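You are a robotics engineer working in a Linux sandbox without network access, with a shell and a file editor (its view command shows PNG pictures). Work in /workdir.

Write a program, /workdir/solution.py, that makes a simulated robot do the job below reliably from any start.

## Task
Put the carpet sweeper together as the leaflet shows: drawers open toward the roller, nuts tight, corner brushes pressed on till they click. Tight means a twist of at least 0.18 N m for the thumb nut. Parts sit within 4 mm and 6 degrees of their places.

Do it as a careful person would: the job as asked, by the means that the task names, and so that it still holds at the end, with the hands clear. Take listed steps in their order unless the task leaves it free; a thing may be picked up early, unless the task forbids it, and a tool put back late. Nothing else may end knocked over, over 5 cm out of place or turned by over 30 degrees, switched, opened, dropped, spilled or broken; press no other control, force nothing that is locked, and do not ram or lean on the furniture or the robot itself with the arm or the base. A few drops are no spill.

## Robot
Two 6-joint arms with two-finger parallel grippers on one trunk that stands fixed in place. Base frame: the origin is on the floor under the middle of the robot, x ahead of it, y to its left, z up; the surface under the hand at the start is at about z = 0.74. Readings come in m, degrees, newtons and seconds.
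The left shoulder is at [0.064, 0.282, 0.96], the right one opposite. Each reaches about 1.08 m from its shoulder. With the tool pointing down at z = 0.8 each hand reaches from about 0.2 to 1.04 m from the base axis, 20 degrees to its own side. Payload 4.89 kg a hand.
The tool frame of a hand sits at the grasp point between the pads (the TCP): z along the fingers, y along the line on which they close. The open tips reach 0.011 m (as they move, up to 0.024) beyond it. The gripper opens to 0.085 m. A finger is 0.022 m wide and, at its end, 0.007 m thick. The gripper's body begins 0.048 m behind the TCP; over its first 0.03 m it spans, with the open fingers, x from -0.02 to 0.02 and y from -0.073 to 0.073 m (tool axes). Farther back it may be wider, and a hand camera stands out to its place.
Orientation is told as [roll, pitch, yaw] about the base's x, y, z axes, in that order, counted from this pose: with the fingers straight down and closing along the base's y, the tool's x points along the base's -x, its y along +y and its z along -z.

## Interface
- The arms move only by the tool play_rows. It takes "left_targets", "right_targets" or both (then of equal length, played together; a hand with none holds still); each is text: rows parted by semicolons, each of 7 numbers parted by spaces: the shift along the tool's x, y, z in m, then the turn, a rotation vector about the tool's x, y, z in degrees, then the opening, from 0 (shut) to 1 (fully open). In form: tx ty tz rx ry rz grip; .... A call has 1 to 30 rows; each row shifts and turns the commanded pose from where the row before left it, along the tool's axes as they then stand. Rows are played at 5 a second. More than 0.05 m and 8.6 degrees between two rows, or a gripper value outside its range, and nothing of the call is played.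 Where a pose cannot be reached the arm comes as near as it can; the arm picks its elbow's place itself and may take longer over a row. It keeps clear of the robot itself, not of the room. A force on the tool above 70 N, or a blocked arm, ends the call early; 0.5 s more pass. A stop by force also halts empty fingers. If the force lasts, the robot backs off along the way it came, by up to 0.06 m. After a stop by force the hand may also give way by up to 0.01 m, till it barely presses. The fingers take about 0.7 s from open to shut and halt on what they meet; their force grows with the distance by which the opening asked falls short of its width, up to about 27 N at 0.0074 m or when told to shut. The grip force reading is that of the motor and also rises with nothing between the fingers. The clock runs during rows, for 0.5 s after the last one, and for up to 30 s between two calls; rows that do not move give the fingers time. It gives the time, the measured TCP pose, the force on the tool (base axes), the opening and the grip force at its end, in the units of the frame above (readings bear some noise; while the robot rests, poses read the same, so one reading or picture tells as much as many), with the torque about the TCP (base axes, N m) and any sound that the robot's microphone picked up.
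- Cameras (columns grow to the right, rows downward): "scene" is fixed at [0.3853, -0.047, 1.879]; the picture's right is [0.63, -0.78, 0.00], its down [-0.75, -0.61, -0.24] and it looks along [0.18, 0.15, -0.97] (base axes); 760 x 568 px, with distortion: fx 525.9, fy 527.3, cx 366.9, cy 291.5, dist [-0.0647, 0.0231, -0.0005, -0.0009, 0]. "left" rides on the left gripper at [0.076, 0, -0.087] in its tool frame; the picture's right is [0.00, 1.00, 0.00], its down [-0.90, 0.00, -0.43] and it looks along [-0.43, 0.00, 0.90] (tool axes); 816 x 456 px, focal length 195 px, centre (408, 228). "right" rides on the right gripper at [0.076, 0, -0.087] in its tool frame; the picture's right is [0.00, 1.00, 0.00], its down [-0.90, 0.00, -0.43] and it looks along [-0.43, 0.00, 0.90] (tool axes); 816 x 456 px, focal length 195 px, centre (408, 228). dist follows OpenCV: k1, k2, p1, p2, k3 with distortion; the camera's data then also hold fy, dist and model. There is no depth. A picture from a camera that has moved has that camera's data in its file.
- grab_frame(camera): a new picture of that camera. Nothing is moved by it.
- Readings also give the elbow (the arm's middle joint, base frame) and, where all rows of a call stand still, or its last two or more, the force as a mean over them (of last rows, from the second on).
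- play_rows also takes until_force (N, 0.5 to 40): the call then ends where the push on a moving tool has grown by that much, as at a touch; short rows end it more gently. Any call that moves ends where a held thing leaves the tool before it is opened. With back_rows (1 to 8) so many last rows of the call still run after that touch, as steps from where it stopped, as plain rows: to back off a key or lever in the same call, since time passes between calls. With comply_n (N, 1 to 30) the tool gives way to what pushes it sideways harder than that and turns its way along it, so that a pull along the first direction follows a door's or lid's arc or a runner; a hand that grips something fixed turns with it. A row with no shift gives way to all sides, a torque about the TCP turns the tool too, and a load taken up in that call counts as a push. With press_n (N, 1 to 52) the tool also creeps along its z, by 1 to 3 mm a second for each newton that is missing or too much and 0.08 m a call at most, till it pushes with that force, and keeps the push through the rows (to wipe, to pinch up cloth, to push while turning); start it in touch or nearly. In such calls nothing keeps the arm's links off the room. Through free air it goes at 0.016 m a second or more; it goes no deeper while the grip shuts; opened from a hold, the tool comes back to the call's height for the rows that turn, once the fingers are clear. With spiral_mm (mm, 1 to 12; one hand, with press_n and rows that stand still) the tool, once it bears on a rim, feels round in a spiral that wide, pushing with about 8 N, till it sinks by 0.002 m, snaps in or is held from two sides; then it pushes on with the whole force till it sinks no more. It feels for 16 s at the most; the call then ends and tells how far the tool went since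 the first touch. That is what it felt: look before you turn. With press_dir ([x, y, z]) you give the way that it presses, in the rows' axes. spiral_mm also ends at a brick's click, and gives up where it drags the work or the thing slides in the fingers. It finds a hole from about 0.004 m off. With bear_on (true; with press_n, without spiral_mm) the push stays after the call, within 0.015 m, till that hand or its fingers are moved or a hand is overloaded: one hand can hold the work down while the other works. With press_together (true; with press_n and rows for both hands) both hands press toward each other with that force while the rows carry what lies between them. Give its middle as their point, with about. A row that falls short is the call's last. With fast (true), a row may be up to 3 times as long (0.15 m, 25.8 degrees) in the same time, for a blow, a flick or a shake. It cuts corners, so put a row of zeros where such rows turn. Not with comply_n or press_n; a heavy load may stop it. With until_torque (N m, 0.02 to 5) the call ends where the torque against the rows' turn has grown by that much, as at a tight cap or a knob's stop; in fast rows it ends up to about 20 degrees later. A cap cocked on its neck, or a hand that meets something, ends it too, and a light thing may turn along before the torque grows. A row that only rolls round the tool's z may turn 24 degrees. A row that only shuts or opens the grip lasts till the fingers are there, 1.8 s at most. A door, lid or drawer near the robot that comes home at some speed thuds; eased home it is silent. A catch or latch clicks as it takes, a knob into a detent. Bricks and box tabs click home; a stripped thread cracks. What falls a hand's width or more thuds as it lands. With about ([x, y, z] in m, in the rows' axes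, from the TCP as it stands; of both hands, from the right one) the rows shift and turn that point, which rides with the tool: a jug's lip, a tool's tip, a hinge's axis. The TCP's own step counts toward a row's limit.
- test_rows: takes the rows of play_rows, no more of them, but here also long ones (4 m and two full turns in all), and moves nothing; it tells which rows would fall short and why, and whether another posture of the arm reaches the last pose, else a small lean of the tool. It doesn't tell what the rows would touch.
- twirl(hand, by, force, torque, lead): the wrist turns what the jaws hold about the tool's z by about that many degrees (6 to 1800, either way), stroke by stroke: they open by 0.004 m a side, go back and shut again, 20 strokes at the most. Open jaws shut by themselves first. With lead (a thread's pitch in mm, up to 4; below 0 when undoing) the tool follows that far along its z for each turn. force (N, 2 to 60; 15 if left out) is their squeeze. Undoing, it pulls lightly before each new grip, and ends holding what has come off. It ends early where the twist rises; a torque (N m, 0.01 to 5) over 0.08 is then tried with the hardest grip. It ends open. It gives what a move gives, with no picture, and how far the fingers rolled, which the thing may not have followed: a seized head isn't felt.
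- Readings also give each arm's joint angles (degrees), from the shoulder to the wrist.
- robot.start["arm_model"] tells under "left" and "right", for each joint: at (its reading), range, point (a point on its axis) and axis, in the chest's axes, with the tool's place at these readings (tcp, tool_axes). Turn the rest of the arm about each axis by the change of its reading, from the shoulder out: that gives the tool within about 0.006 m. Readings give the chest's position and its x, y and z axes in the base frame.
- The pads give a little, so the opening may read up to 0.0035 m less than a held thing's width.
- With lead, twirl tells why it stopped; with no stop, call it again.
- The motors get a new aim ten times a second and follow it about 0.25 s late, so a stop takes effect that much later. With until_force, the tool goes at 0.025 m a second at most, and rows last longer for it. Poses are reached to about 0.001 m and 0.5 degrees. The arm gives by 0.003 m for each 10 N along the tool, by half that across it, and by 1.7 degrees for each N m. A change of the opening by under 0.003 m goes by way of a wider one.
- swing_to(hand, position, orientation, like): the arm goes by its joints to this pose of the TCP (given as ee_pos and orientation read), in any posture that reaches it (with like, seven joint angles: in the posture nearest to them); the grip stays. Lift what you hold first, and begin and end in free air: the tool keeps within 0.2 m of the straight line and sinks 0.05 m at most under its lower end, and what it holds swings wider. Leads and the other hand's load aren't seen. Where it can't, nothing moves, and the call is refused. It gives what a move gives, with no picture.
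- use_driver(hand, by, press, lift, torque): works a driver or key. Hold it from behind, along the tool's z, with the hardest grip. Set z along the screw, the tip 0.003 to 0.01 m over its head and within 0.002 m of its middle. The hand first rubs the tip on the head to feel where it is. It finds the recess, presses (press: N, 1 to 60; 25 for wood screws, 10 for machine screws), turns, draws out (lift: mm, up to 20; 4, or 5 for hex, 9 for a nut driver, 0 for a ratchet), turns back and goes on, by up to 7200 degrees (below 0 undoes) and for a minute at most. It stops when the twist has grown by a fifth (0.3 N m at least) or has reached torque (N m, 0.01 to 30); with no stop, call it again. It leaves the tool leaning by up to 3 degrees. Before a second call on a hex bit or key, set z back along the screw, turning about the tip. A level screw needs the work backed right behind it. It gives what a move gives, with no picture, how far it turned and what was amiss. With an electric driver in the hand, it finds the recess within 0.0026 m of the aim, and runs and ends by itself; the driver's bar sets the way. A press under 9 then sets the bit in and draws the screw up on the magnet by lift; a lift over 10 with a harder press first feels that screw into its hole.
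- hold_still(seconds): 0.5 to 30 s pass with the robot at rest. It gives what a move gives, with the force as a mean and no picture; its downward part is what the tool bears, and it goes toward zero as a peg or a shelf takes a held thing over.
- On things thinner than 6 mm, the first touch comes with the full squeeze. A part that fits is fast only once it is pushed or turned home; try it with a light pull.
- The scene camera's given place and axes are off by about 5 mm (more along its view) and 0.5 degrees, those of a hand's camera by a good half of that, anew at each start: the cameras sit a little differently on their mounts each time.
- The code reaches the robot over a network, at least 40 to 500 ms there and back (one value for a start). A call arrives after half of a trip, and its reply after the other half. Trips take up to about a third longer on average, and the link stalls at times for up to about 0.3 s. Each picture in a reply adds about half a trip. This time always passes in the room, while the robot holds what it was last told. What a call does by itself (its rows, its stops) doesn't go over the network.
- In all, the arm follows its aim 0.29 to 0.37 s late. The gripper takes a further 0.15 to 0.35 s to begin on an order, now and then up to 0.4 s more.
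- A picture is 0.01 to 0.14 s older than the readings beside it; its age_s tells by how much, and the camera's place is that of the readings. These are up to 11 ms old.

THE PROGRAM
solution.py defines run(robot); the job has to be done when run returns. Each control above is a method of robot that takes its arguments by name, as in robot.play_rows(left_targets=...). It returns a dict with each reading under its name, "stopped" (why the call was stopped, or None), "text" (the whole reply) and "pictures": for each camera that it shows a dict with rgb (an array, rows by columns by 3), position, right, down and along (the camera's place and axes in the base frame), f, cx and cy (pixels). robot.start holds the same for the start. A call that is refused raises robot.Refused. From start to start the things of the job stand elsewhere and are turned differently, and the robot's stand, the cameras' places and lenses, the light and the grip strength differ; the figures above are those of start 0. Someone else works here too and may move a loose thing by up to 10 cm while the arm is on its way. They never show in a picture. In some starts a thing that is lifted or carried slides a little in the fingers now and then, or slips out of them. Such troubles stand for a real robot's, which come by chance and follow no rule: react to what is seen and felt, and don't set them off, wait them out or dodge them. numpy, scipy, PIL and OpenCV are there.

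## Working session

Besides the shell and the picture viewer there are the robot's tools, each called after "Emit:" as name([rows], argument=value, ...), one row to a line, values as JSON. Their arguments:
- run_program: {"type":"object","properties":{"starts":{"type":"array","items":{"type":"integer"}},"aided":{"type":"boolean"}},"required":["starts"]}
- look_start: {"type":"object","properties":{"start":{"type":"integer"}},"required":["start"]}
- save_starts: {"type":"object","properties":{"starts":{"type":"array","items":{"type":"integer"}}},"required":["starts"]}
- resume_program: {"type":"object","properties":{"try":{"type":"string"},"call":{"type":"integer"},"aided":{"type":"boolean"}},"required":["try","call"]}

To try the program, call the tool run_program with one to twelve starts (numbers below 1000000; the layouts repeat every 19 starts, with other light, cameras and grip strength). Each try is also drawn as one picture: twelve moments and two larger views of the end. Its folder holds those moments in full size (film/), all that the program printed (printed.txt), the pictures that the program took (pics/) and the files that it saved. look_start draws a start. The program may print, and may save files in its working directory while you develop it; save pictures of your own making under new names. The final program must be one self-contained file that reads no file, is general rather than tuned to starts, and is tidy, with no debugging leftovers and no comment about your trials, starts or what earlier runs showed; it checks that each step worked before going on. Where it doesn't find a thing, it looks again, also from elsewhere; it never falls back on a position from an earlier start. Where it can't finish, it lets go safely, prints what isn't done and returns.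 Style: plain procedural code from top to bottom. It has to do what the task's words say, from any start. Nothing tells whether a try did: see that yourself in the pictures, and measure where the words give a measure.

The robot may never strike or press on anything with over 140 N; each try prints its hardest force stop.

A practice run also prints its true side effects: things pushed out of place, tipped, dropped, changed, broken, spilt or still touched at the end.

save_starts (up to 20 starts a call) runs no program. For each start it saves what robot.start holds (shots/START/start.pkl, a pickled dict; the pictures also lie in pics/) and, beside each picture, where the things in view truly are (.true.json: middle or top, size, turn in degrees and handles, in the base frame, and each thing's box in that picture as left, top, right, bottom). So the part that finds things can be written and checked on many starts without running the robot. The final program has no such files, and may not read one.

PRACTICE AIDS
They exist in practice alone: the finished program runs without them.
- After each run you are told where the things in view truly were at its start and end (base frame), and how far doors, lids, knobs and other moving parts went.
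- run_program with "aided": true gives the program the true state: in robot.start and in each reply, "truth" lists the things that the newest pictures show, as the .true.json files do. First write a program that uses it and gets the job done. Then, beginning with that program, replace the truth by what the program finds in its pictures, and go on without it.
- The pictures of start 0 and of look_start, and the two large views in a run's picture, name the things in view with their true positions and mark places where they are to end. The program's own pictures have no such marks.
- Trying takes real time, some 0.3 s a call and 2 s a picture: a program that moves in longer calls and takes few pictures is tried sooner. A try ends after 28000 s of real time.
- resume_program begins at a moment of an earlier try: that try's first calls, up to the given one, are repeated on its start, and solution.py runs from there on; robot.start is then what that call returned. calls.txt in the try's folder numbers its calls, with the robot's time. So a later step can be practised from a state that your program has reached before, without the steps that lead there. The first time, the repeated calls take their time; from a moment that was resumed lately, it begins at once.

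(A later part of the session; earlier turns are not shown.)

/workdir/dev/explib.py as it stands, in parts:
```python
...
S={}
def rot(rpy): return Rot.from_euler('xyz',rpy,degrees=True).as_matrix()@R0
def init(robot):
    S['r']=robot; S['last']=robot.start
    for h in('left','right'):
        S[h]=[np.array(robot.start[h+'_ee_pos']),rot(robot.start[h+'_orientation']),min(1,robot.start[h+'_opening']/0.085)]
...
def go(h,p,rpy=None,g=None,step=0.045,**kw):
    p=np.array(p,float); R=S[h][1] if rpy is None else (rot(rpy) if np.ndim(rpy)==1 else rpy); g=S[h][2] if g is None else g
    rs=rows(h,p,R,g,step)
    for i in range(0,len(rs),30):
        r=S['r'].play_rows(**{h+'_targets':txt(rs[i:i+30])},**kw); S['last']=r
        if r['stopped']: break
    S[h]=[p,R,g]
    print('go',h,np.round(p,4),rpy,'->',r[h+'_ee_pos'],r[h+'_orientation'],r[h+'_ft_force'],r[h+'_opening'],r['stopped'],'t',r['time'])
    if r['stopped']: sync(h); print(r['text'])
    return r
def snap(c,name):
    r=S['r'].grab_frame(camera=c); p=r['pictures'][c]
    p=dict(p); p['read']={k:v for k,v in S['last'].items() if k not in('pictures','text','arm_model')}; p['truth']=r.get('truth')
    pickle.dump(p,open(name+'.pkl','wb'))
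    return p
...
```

```bash
cd /workdir; cat > dev/mont.py <<'EOF'
import sys,pickle,numpy as np,cv2
# usage: mont.py out cols scale gain files...   (file[:x0,y0,x1,y1])
out,cols,sc,gain=sys.argv[1],int(sys.argv[2]),float(sys.argv[3]),float(sys.argv[4])
ims=[]
for f in sys.argv[5:]:
    crop=None
    if ':' in f: f,c=f.split(':'); crop=list(map(int,c.split(',')))
    im=pickle.load(open(f,'rb'))['rgb'][:,:,::-1] if f.endswith('pkl') else cv2.imread(f)
    if crop: im=im[crop[1]:crop[3],crop[0]:crop[2]]
    im=cv2.resize(np.ascontiguousarray(im),None,fx=sc,fy=sc,interpolation=cv2.INTER_CUBIC if sc>=1 else cv2.INTER_AREA)
    im=(255*(im/255.)**(1/gain)).astype(np.uint8)
    cv2.putText(im,f.split('/')[-1],(3,14),0,0.5,(0,255,0),1)
    ims.append(im)
h=max(i.shape[0] for i in ims); w=max(i.shape[1] for i in ims)
W=np.zeros((h*((len(ims)+cols-1)//cols),w*cols,3),np.uint8)
for k,i in enumerate(ims): W[(k//cols)*h:(k//cols)*h+i.shape[0],(k%cols)*w:(k%cols)*w+i.shape[1]]=i
cv2.imwrite(out,W)
EOF
R=runs/002_start0; python3 dev/mont.py v/a.png 2 1.25 1.5 $R/a1.pkl $R/a2.pkl $R/a3.pkl $R/a4.pkl $R/a5.pkl $R/l1.pkl;  python3 dev/mont.py v/b.png 2 1.5 1.5 $R/b1.pkl:100,0,716,330 $R/b2.pkl:100,0,716,330 $R/b3.pkl:100,0,716,330 $R/c1.pkl:100,0,716,330 $R/c2.pkl:100,0,716,330 $R/c3.pkl:100,0,716,330
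```

```text
(no output)
```

View /workdir/v/a.png

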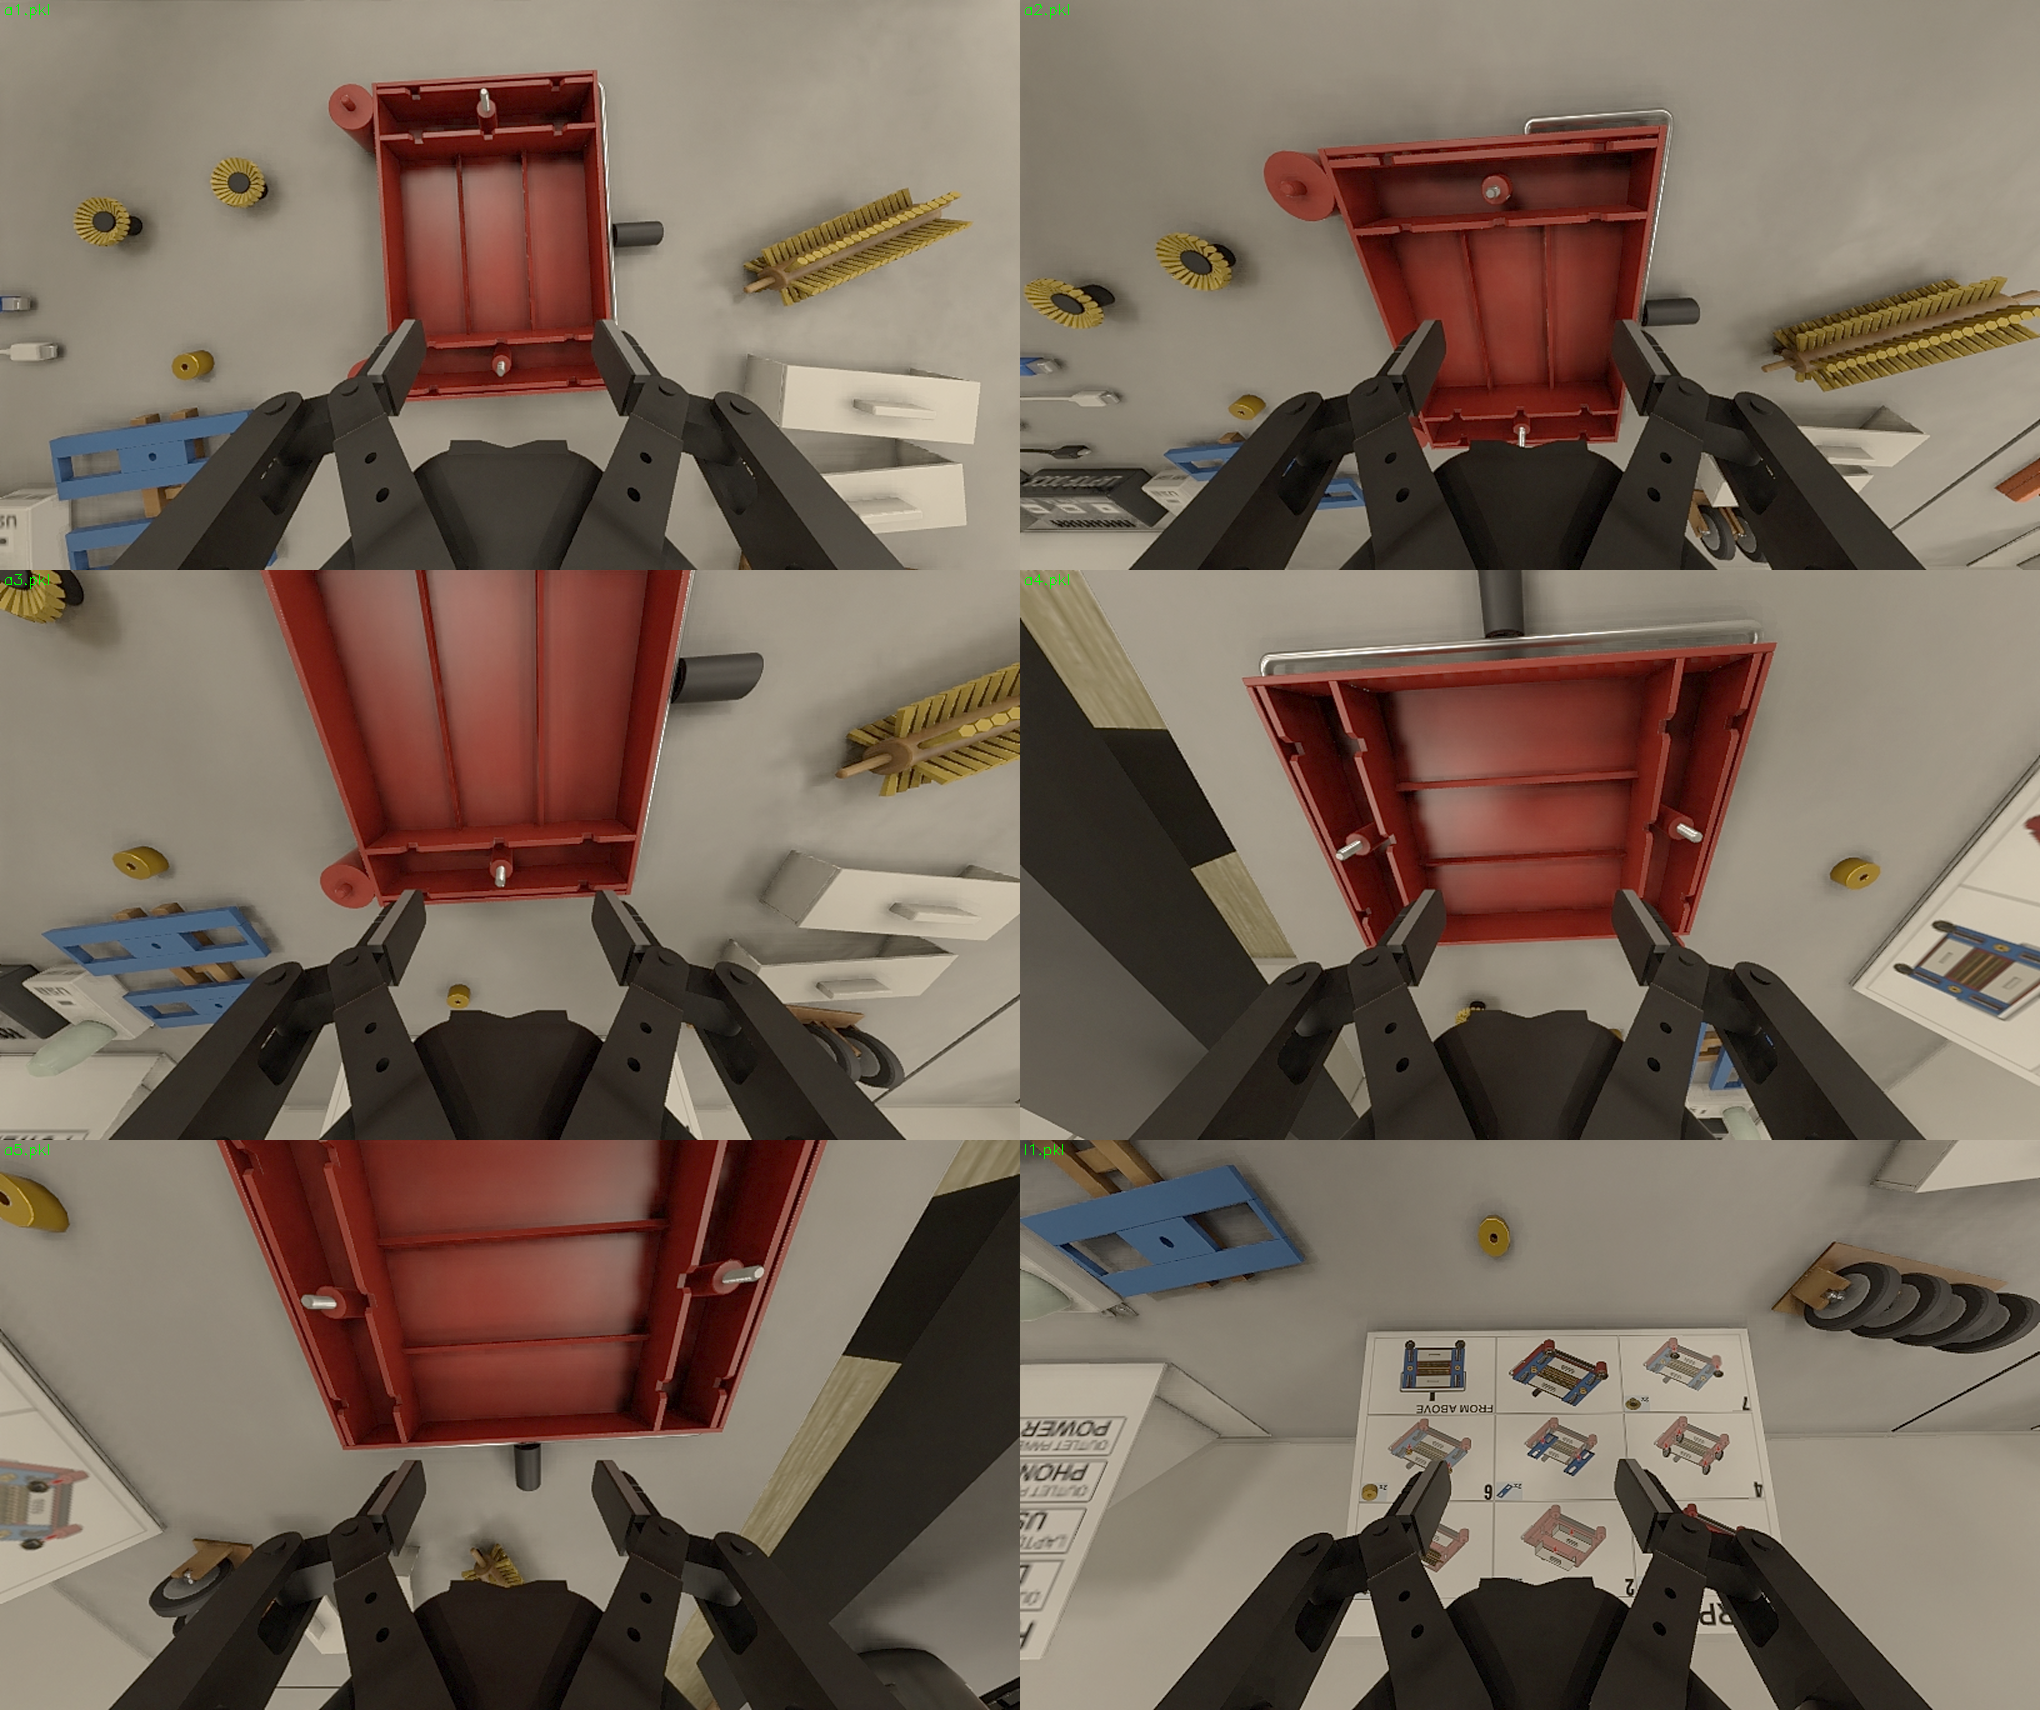

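View /workdir/v/b.png

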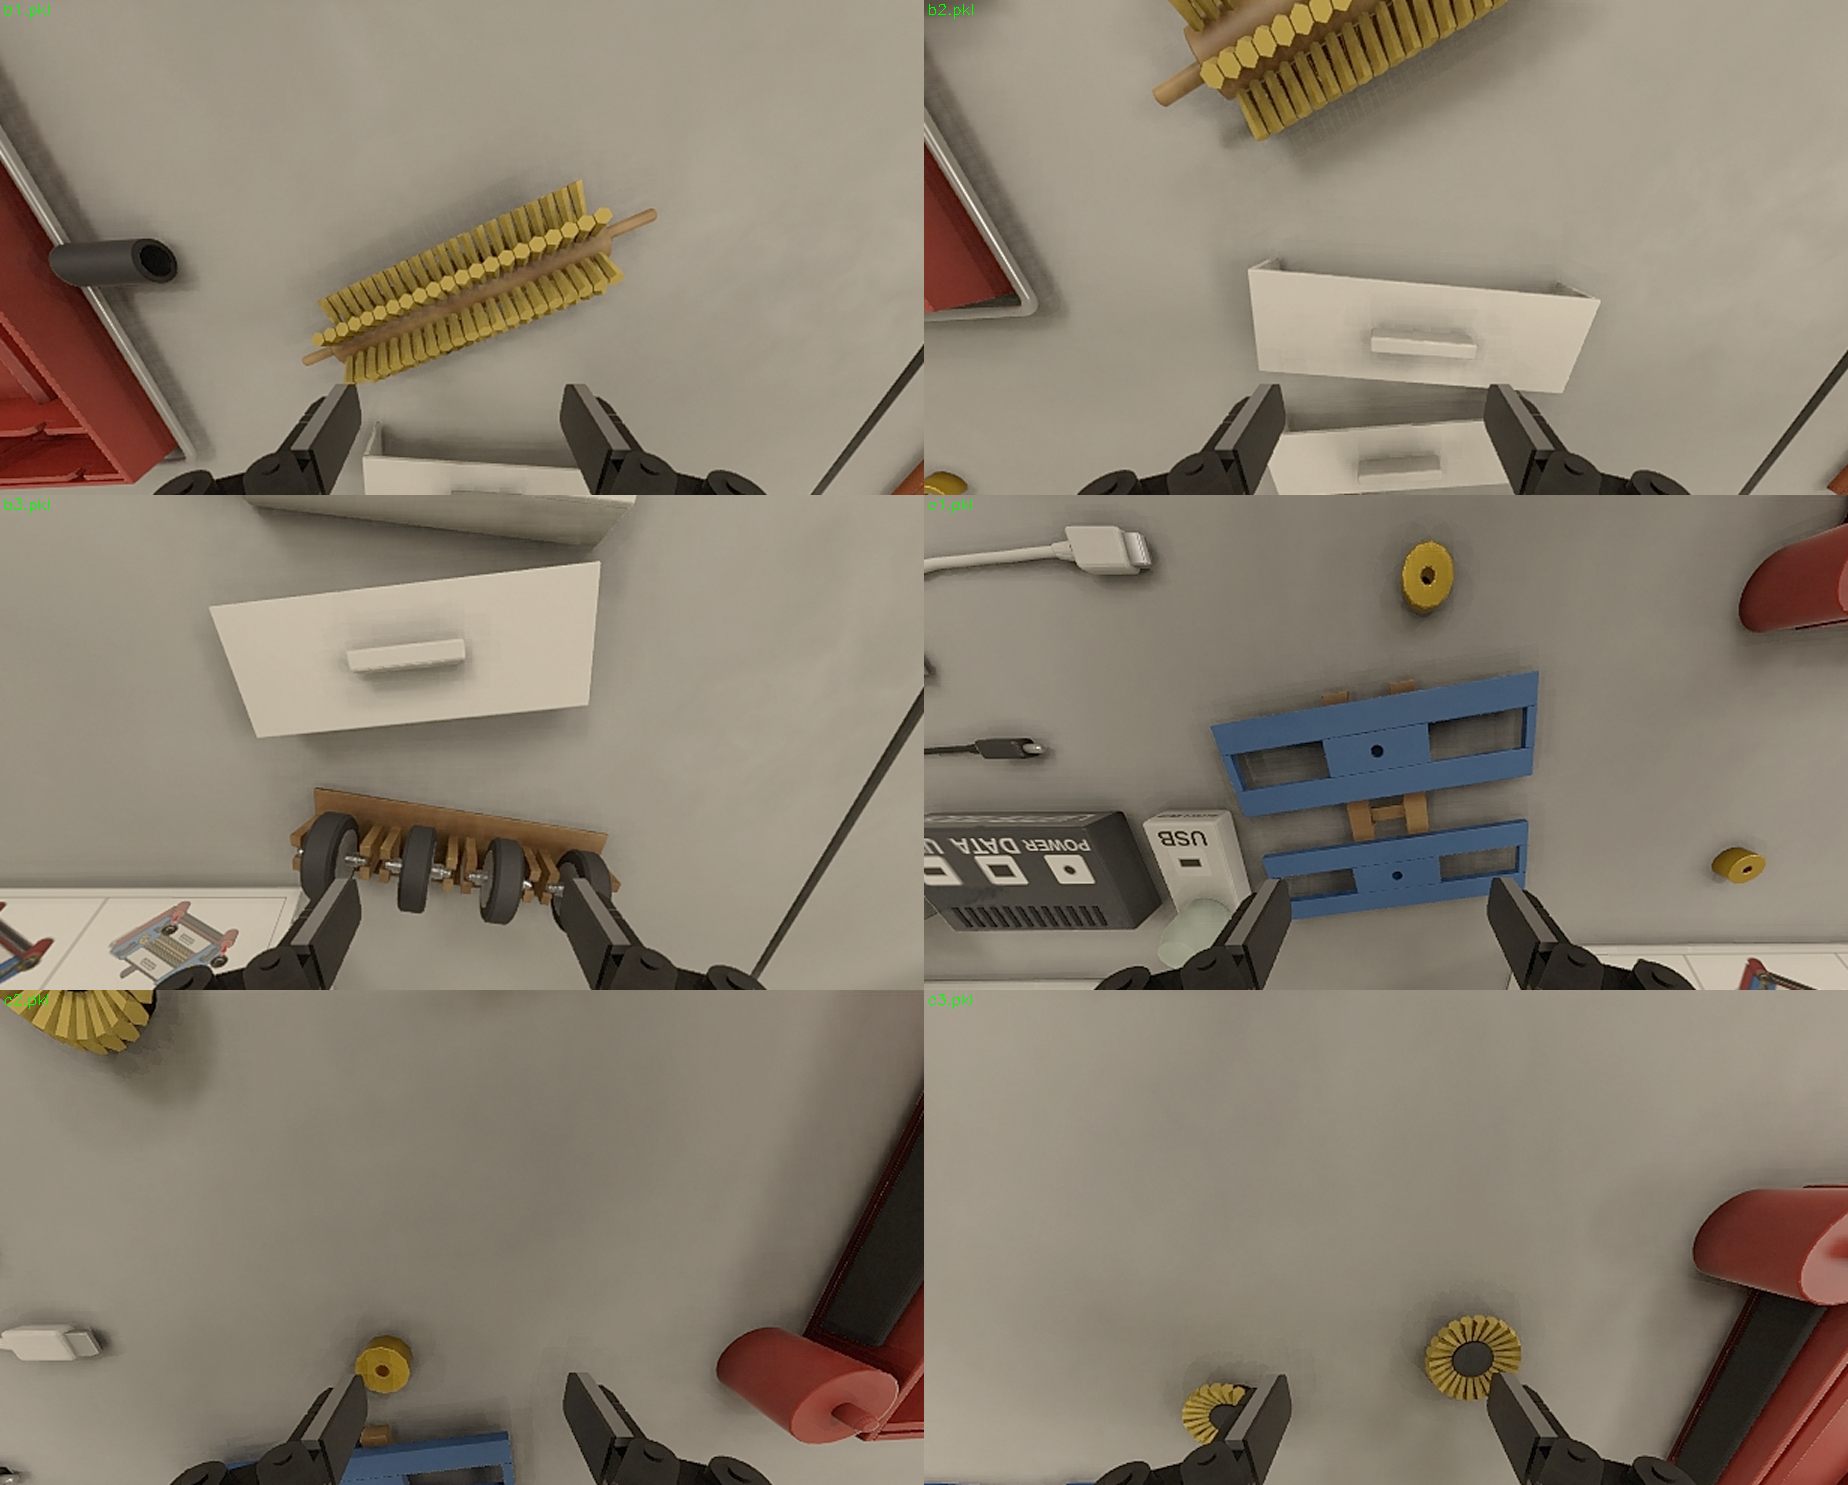

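```bash
cd /workdir; cat >> dev/explib.py <<'EOF'
CAM=np.array([0.076,0,-0.087])
def view(h,target,dist,yaw,tilt,name,up=0):
    """camera looks at target from dist; tilt = angle of the optical axis from straight down; up: target this many degrees above the centre"""
    R=Rot.from_euler('z',yaw,degrees=True).as_matrix()@rot([0,25.4-tilt-up,0])
    d=Rot.from_euler('z',yaw,degrees=True).apply([np.sin(np.radians(tilt)),0,-np.cos(np.radians(tilt))])
    p=np.array(target)-dist*d-R@CAM
    cur=S[h][0]
    zs=0.86
    if min(cur[2],p[2])<zs:
        if cur[2]<zs: go(h,[cur[0],cur[1],zs])
        go(h,[p[0],p[1],max(p[2],zs)],R)
    go(h,p,R,until_force=8) if p[2]<0.80 else go(h,p,R)
    S['last']=S['r'].hold_still(seconds=0.5)
    return snap(h,name)
EOF
sed -i "s/print('go',h,np.round(p,4),rpy,'->'/print('go',h,np.round(p,4),'->'/" dev/explib.py
cat dev/explib.py > solution.py; cat >> solution.py <<'EOF'
def run(robot):
    init(robot)
    go('right',[0.55,-0.5,1.05],[0,0,0])
    c=np.array([0.462,0.01,0.78])
    k=0
    for yaw in (-90,0,90,150):
        view('left',c,0.19,yaw,0,'s%d'%k); k+=1
    for yaw in (90,0,-90):
        view('left',c,0.24,yaw,35,'s%d'%k); k+=1
    for t,yaw,tilt in (((0.35,-0.05),0,0),((0.35,0.07),0,0),((0.57,-0.04),0,0),((0.57,0.08),0,0),((0.57,0.02),0,40),((0.35,0.0),150,40),((0.57,0.02),90,0),((0.35,0.02),90,0)):
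        view('left',[t[0],t[1],0.78],0.135 if tilt==0 else 0.155,yaw,tilt,'s%d'%k); k+=1
    go('left',[0.55,0.3,0.95],[0,0,0])
    view('left',[0.469,0.33,0.765],0.15,24,0,'r0')
    view('left',[0.469,0.33,0.765],0.16,114,0,'r1')
    view('left',[0.469,0.33,0.765],0.22,114,55,'r2')
    view('left',[0.605,0.348,0.765],0.15,85,0,'d0')
    view('left',[0.605,0.348,0.765],0.20,0,55,'d1')
    view('left',[0.65,0.348,0.765],0.22,85,55,'d2')
    view('left',[0.69,0.339,0.765],0.15,0,0,'d3')
    view('left',[0.806,0.361,0.78],0.145,-10,0,'w0')
    view('left',[0.806,0.361,0.78],0.145,80,0,'w1')
    view('left',[0.806,0.361,0.78],0.19,-10,50,'w2')
    view('left',[0.82,0.437,0.78],0.19,-100,55,'w3')
    go('left',[0.55,0.45,1.0],[0,0,0])
    view('right',[0.707,-0.299,0.755],0.135,8,0,'p0')
    view('right',[0.707,-0.299,0.755],0.135,98,0,'p1')
    view('right',[0.68,-0.299,0.755],0.2,8,55,'p2')
    view('right',[0.58,-0.279,0.75],0.125,0,0,'n0')
    view('right',[0.58,-0.279,0.75],0.16,0,55,'n1')
    view('right',[0.443,-0.345,0.755],0.125,0,0,'c0')
    view('right',[0.443,-0.345,0.755],0.17,90,60,'c1')
    view('right',[0.443,-0.345,0.755],0.22,90,75,'c2')
    go('right',[0.6,-0.1,1.0],[0,0,0])
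    view('right',[0.97,0.03,0.94],0.20,0,55,'l0',up=0)
    view('right',[0.93,0.03,0.86],0.20,0,55,'l1',up=0)
EOF
```

```text
(no output)
```

Emit:
run_program(starts=[0], aided=true)

```text
start 0: the program ran to its end; ended at 294 s after 172 calls; force stops 0; side effects: none; picture: runs/003_start0/film.png
truly, at the start (base frame, m): sweeper shell middle [0.462, 0.027, 0.768], turned 3.0 degrees; brush roller middle [0.469, 0.33, 0.765], turned 24.0 degrees; sweeper wheel middle [0.82, 0.437, 0.774], turned 170.0 degrees; sweeper wheel middle [0.811, 0.386, 0.774], turned 170.0 degrees; sweeper wheel middle [0.802, 0.335, 0.774], turned 170.0 degrees; sweeper wheel middle [0.794, 0.284, 0.774], turned 170.0 degrees; dust drawer middle [0.605, 0.348, 0.764], turned -95.0 degrees; axle plate middle [0.663, -0.305, 0.753], turned 8.0 degrees; dust drawer middle [0.69, 0.339, 0.764], turned -85.0 degrees; axle plate middle [0.752, -0.292, 0.753], turned 8.0 degrees; thumb nut middle [0.58, -0.279, 0.746], turned 26.0 degrees; corner brush middle [0.407, -0.22, 0.751], turned 135.0 degrees; thumb nut middle [0.752, -0.029, 0.746], turned 139.0 degrees; corner brush middle [0.443, -0.345, 0.751], turned 31.0 degrees; plate rest middle [0.707, -0.299, 0.745], turned -82.0 degrees; wheel cradle middle [0.806, 0.361, 0.759], turned -100.0 degrees
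truly, at the end (base frame, m): sweeper shell middle [0.462, 0.027, 0.768], turned 3.0 degrees; brush roller middle [0.469, 0.33, 0.765], turned 24.0 degrees; sweeper wheel middle [0.82, 0.437, 0.774], turned 170.0 degrees; sweeper wheel middle [0.811, 0.386, 0.774], turned 170.0 degrees; sweeper wheel middle [0.802, 0.335, 0.774], turned 170.0 degrees; sweeper wheel middle [0.794, 0.284, 0.774], turned 170.0 degrees; dust drawer middle [0.605, 0.348, 0.764], turned -95.0 degrees; axle plate middle [0.663, -0.305, 0.753], turned 8.0 degrees; dust drawer middle [0.69, 0.339, 0.764], turned -85.0 degrees; axle plate middle [0.752, -0.292, 0.753], turned 8.0 degrees; thumb nut middle [0.58, -0.279, 0.746], turned 26.0 degrees; corner brush middle [0.407, -0.22, 0.751], turned 135.0 degrees; thumb nut middle [0.752, -0.029, 0.746], turned 139.0 degrees; corner brush middle [0.443, -0.345, 0.751], turned 31.0 degrees; sweeper leaflet middle [0.944, 0.026, 0.873], turned -93.0 degrees; wheel cradle middle [0.806, 0.361, 0.759], turned -100.0 degrees
e t 225.5
go right [ 0.7026 -0.268   0.86  ] -> [0.7045, -0.2672, 0.8592] [0.1, 25.3, 98.1] [-0.1, -0.5, 0.8] 0.0852 None t 229.0
go right [ 0.6258 -0.3066  0.86  ] -> [0.6262, -0.3066, 0.8608] [0.1, -29.5, 8.1] [0.2, -0.7, -1.0] 0.0852 None t 232.8
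go right [ 0.6258 -0.3066  0.8316] -> [0.6263, -0.3067, 0.8314] [0.1, -29.5, 8.2] [0.5, -0.3, -1.0] 0.0852 None t 234.0
go right [ 0.6258 -0.3066  0.86  ] -> [0.6249, -0.3081, 0.8603] [0.1, -29.5, 8.2] [0.5, -0.2, 0.2] 0.0852 None t 237.5
go right [ 0.6113 -0.279   0.86  ] -> [0.6123, -0.2787, 0.8597] [-0.2, 25.4, -0.1] [0.2, 0.0, -0.2] 0.0852 None t 240.1
go right [ 0.6113 -0.279   0.7638] -> [0.6119, -0.278, 0.7623] [-0.2, 25.5, -0.2] [0.0, -0.2, -0.7] 0.0852 None t 245.0
go right [ 0.6113 -0.279   0.86  ] -> [0.6124, -0.2773, 0.8589] [-0.2, 25.3, -0.2] [0.5, -0.3, 0.3] 0.0852 None t 248.8
go right [ 0.558 -0.279  0.86 ] -> [0.5581, -0.2794, 0.8607] [0.1, -29.8, -0.1] [-0.1, 0.8, -0.5] 0.0852 None t 251.4
go right [ 0.558  -0.279   0.8037] -> [0.5572, -0.2787, 0.8041] [0.1, -29.8, -0.1] [-0.4, -0.1, -0.1] 0.0852 None t 252.9
go right [ 0.558 -0.279  0.86 ] -> [0.5583, -0.2782, 0.8602] [0.1, -29.8, -0.1] [-0.1, 0.3, -0.8] 0.0852 None t 256.5
go right [ 0.4743 -0.345   0.86  ] -> [0.475, -0.3443, 0.8606] [0.1, 25.1, 0.0] [0.5, 0.0, 0.5] 0.0852 None t 259.2
go right [ 0.4743 -0.345   0.7688] -> [0.4765, -0.3425, 0.77] [0.0, 25.3, 0.0] [-0.1, -0.5, -0.3] 0.0852 None t 264.0
go right [ 0.4743 -0.345   0.86  ] -> [0.476, -0.3434, 0.8609] [0.0, 25.1, 0.0] [0.3, -1.0, -0.1] 0.0852 None t 267.7
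go right [ 0.443  -0.3803  0.86  ] -> [0.4435, -0.3797, 0.8602] [-0.1, -34.7, 90.1] [0.2, -0.3, -0.2] 0.0852 None t 271.6
go right [ 0.443  -0.3803  0.8115] -> [0.4421, -0.38, 0.8108] [-0.1, -34.7, 90.1] [-0.1, 0.3, 0.7] 0.0852 None t 273.1
go right [ 0.443  -0.3803  0.86  ] -> [0.4407, -0.3804, 0.8587] [-0.1, -34.6, 90.0] [-0.9, -0.4, 0.0] 0.0852 None t 276.6
go right [ 0.443 -0.442  0.86 ] -> [0.4406, -0.4417, 0.859] [-0.2, -49.8, 90.0] [-0.5, -1.1, -0.2] 0.0852 None t 278.2
go right [ 0.443  -0.442   0.8134] -> [0.4427, -0.4407, 0.8125] [-0.1, -49.9, 90.0] [0.5, 0.1, -0.2] 0.0852 None t 279.7
go right [ 0.6 -0.1  1. ] -> [0.6018, -0.0993, 0.9994] [0.1, 0.1, 0.0] [0.8, 0.1, 0.0] 0.0852 None t 285.4
go right [0.9152 0.03   1.0166] -> [0.9166, 0.0301, 1.016] [0.1, -29.4, -0.2] [0.3, 0.0, 0.3] 0.0852 None t 288.4
go right [0.8752 0.03   0.9366] -> [0.8752, 0.0285, 0.9376] [0.2, -29.6, -0.2] [-0.5, 0.1, -0.8] 0.0852 None t 291.9
```

```bash
cd /workdir; R=runs/003_start0; C=158,40,658,330; python3 dev/mont.py v/a.png 3 1.4 1.5 $R/{r0,r1,r2,d0,d1,d2,w0,w1,w2,w3,p0,p2}.pkl:$C;  C=308,140,508,300; python3 dev/mont.py v/b.png 3 3 1.5 $R/{n0,n1,c0,c1,c2}.pkl:$C; python3 dev/mont.py v/c.png 1 2.5 1.2 $R/{l0,l1}.pkl:100,0,716,330; grep -n "stop\|Stop" $R/printed.txt | head
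```

```text
(no output)
```

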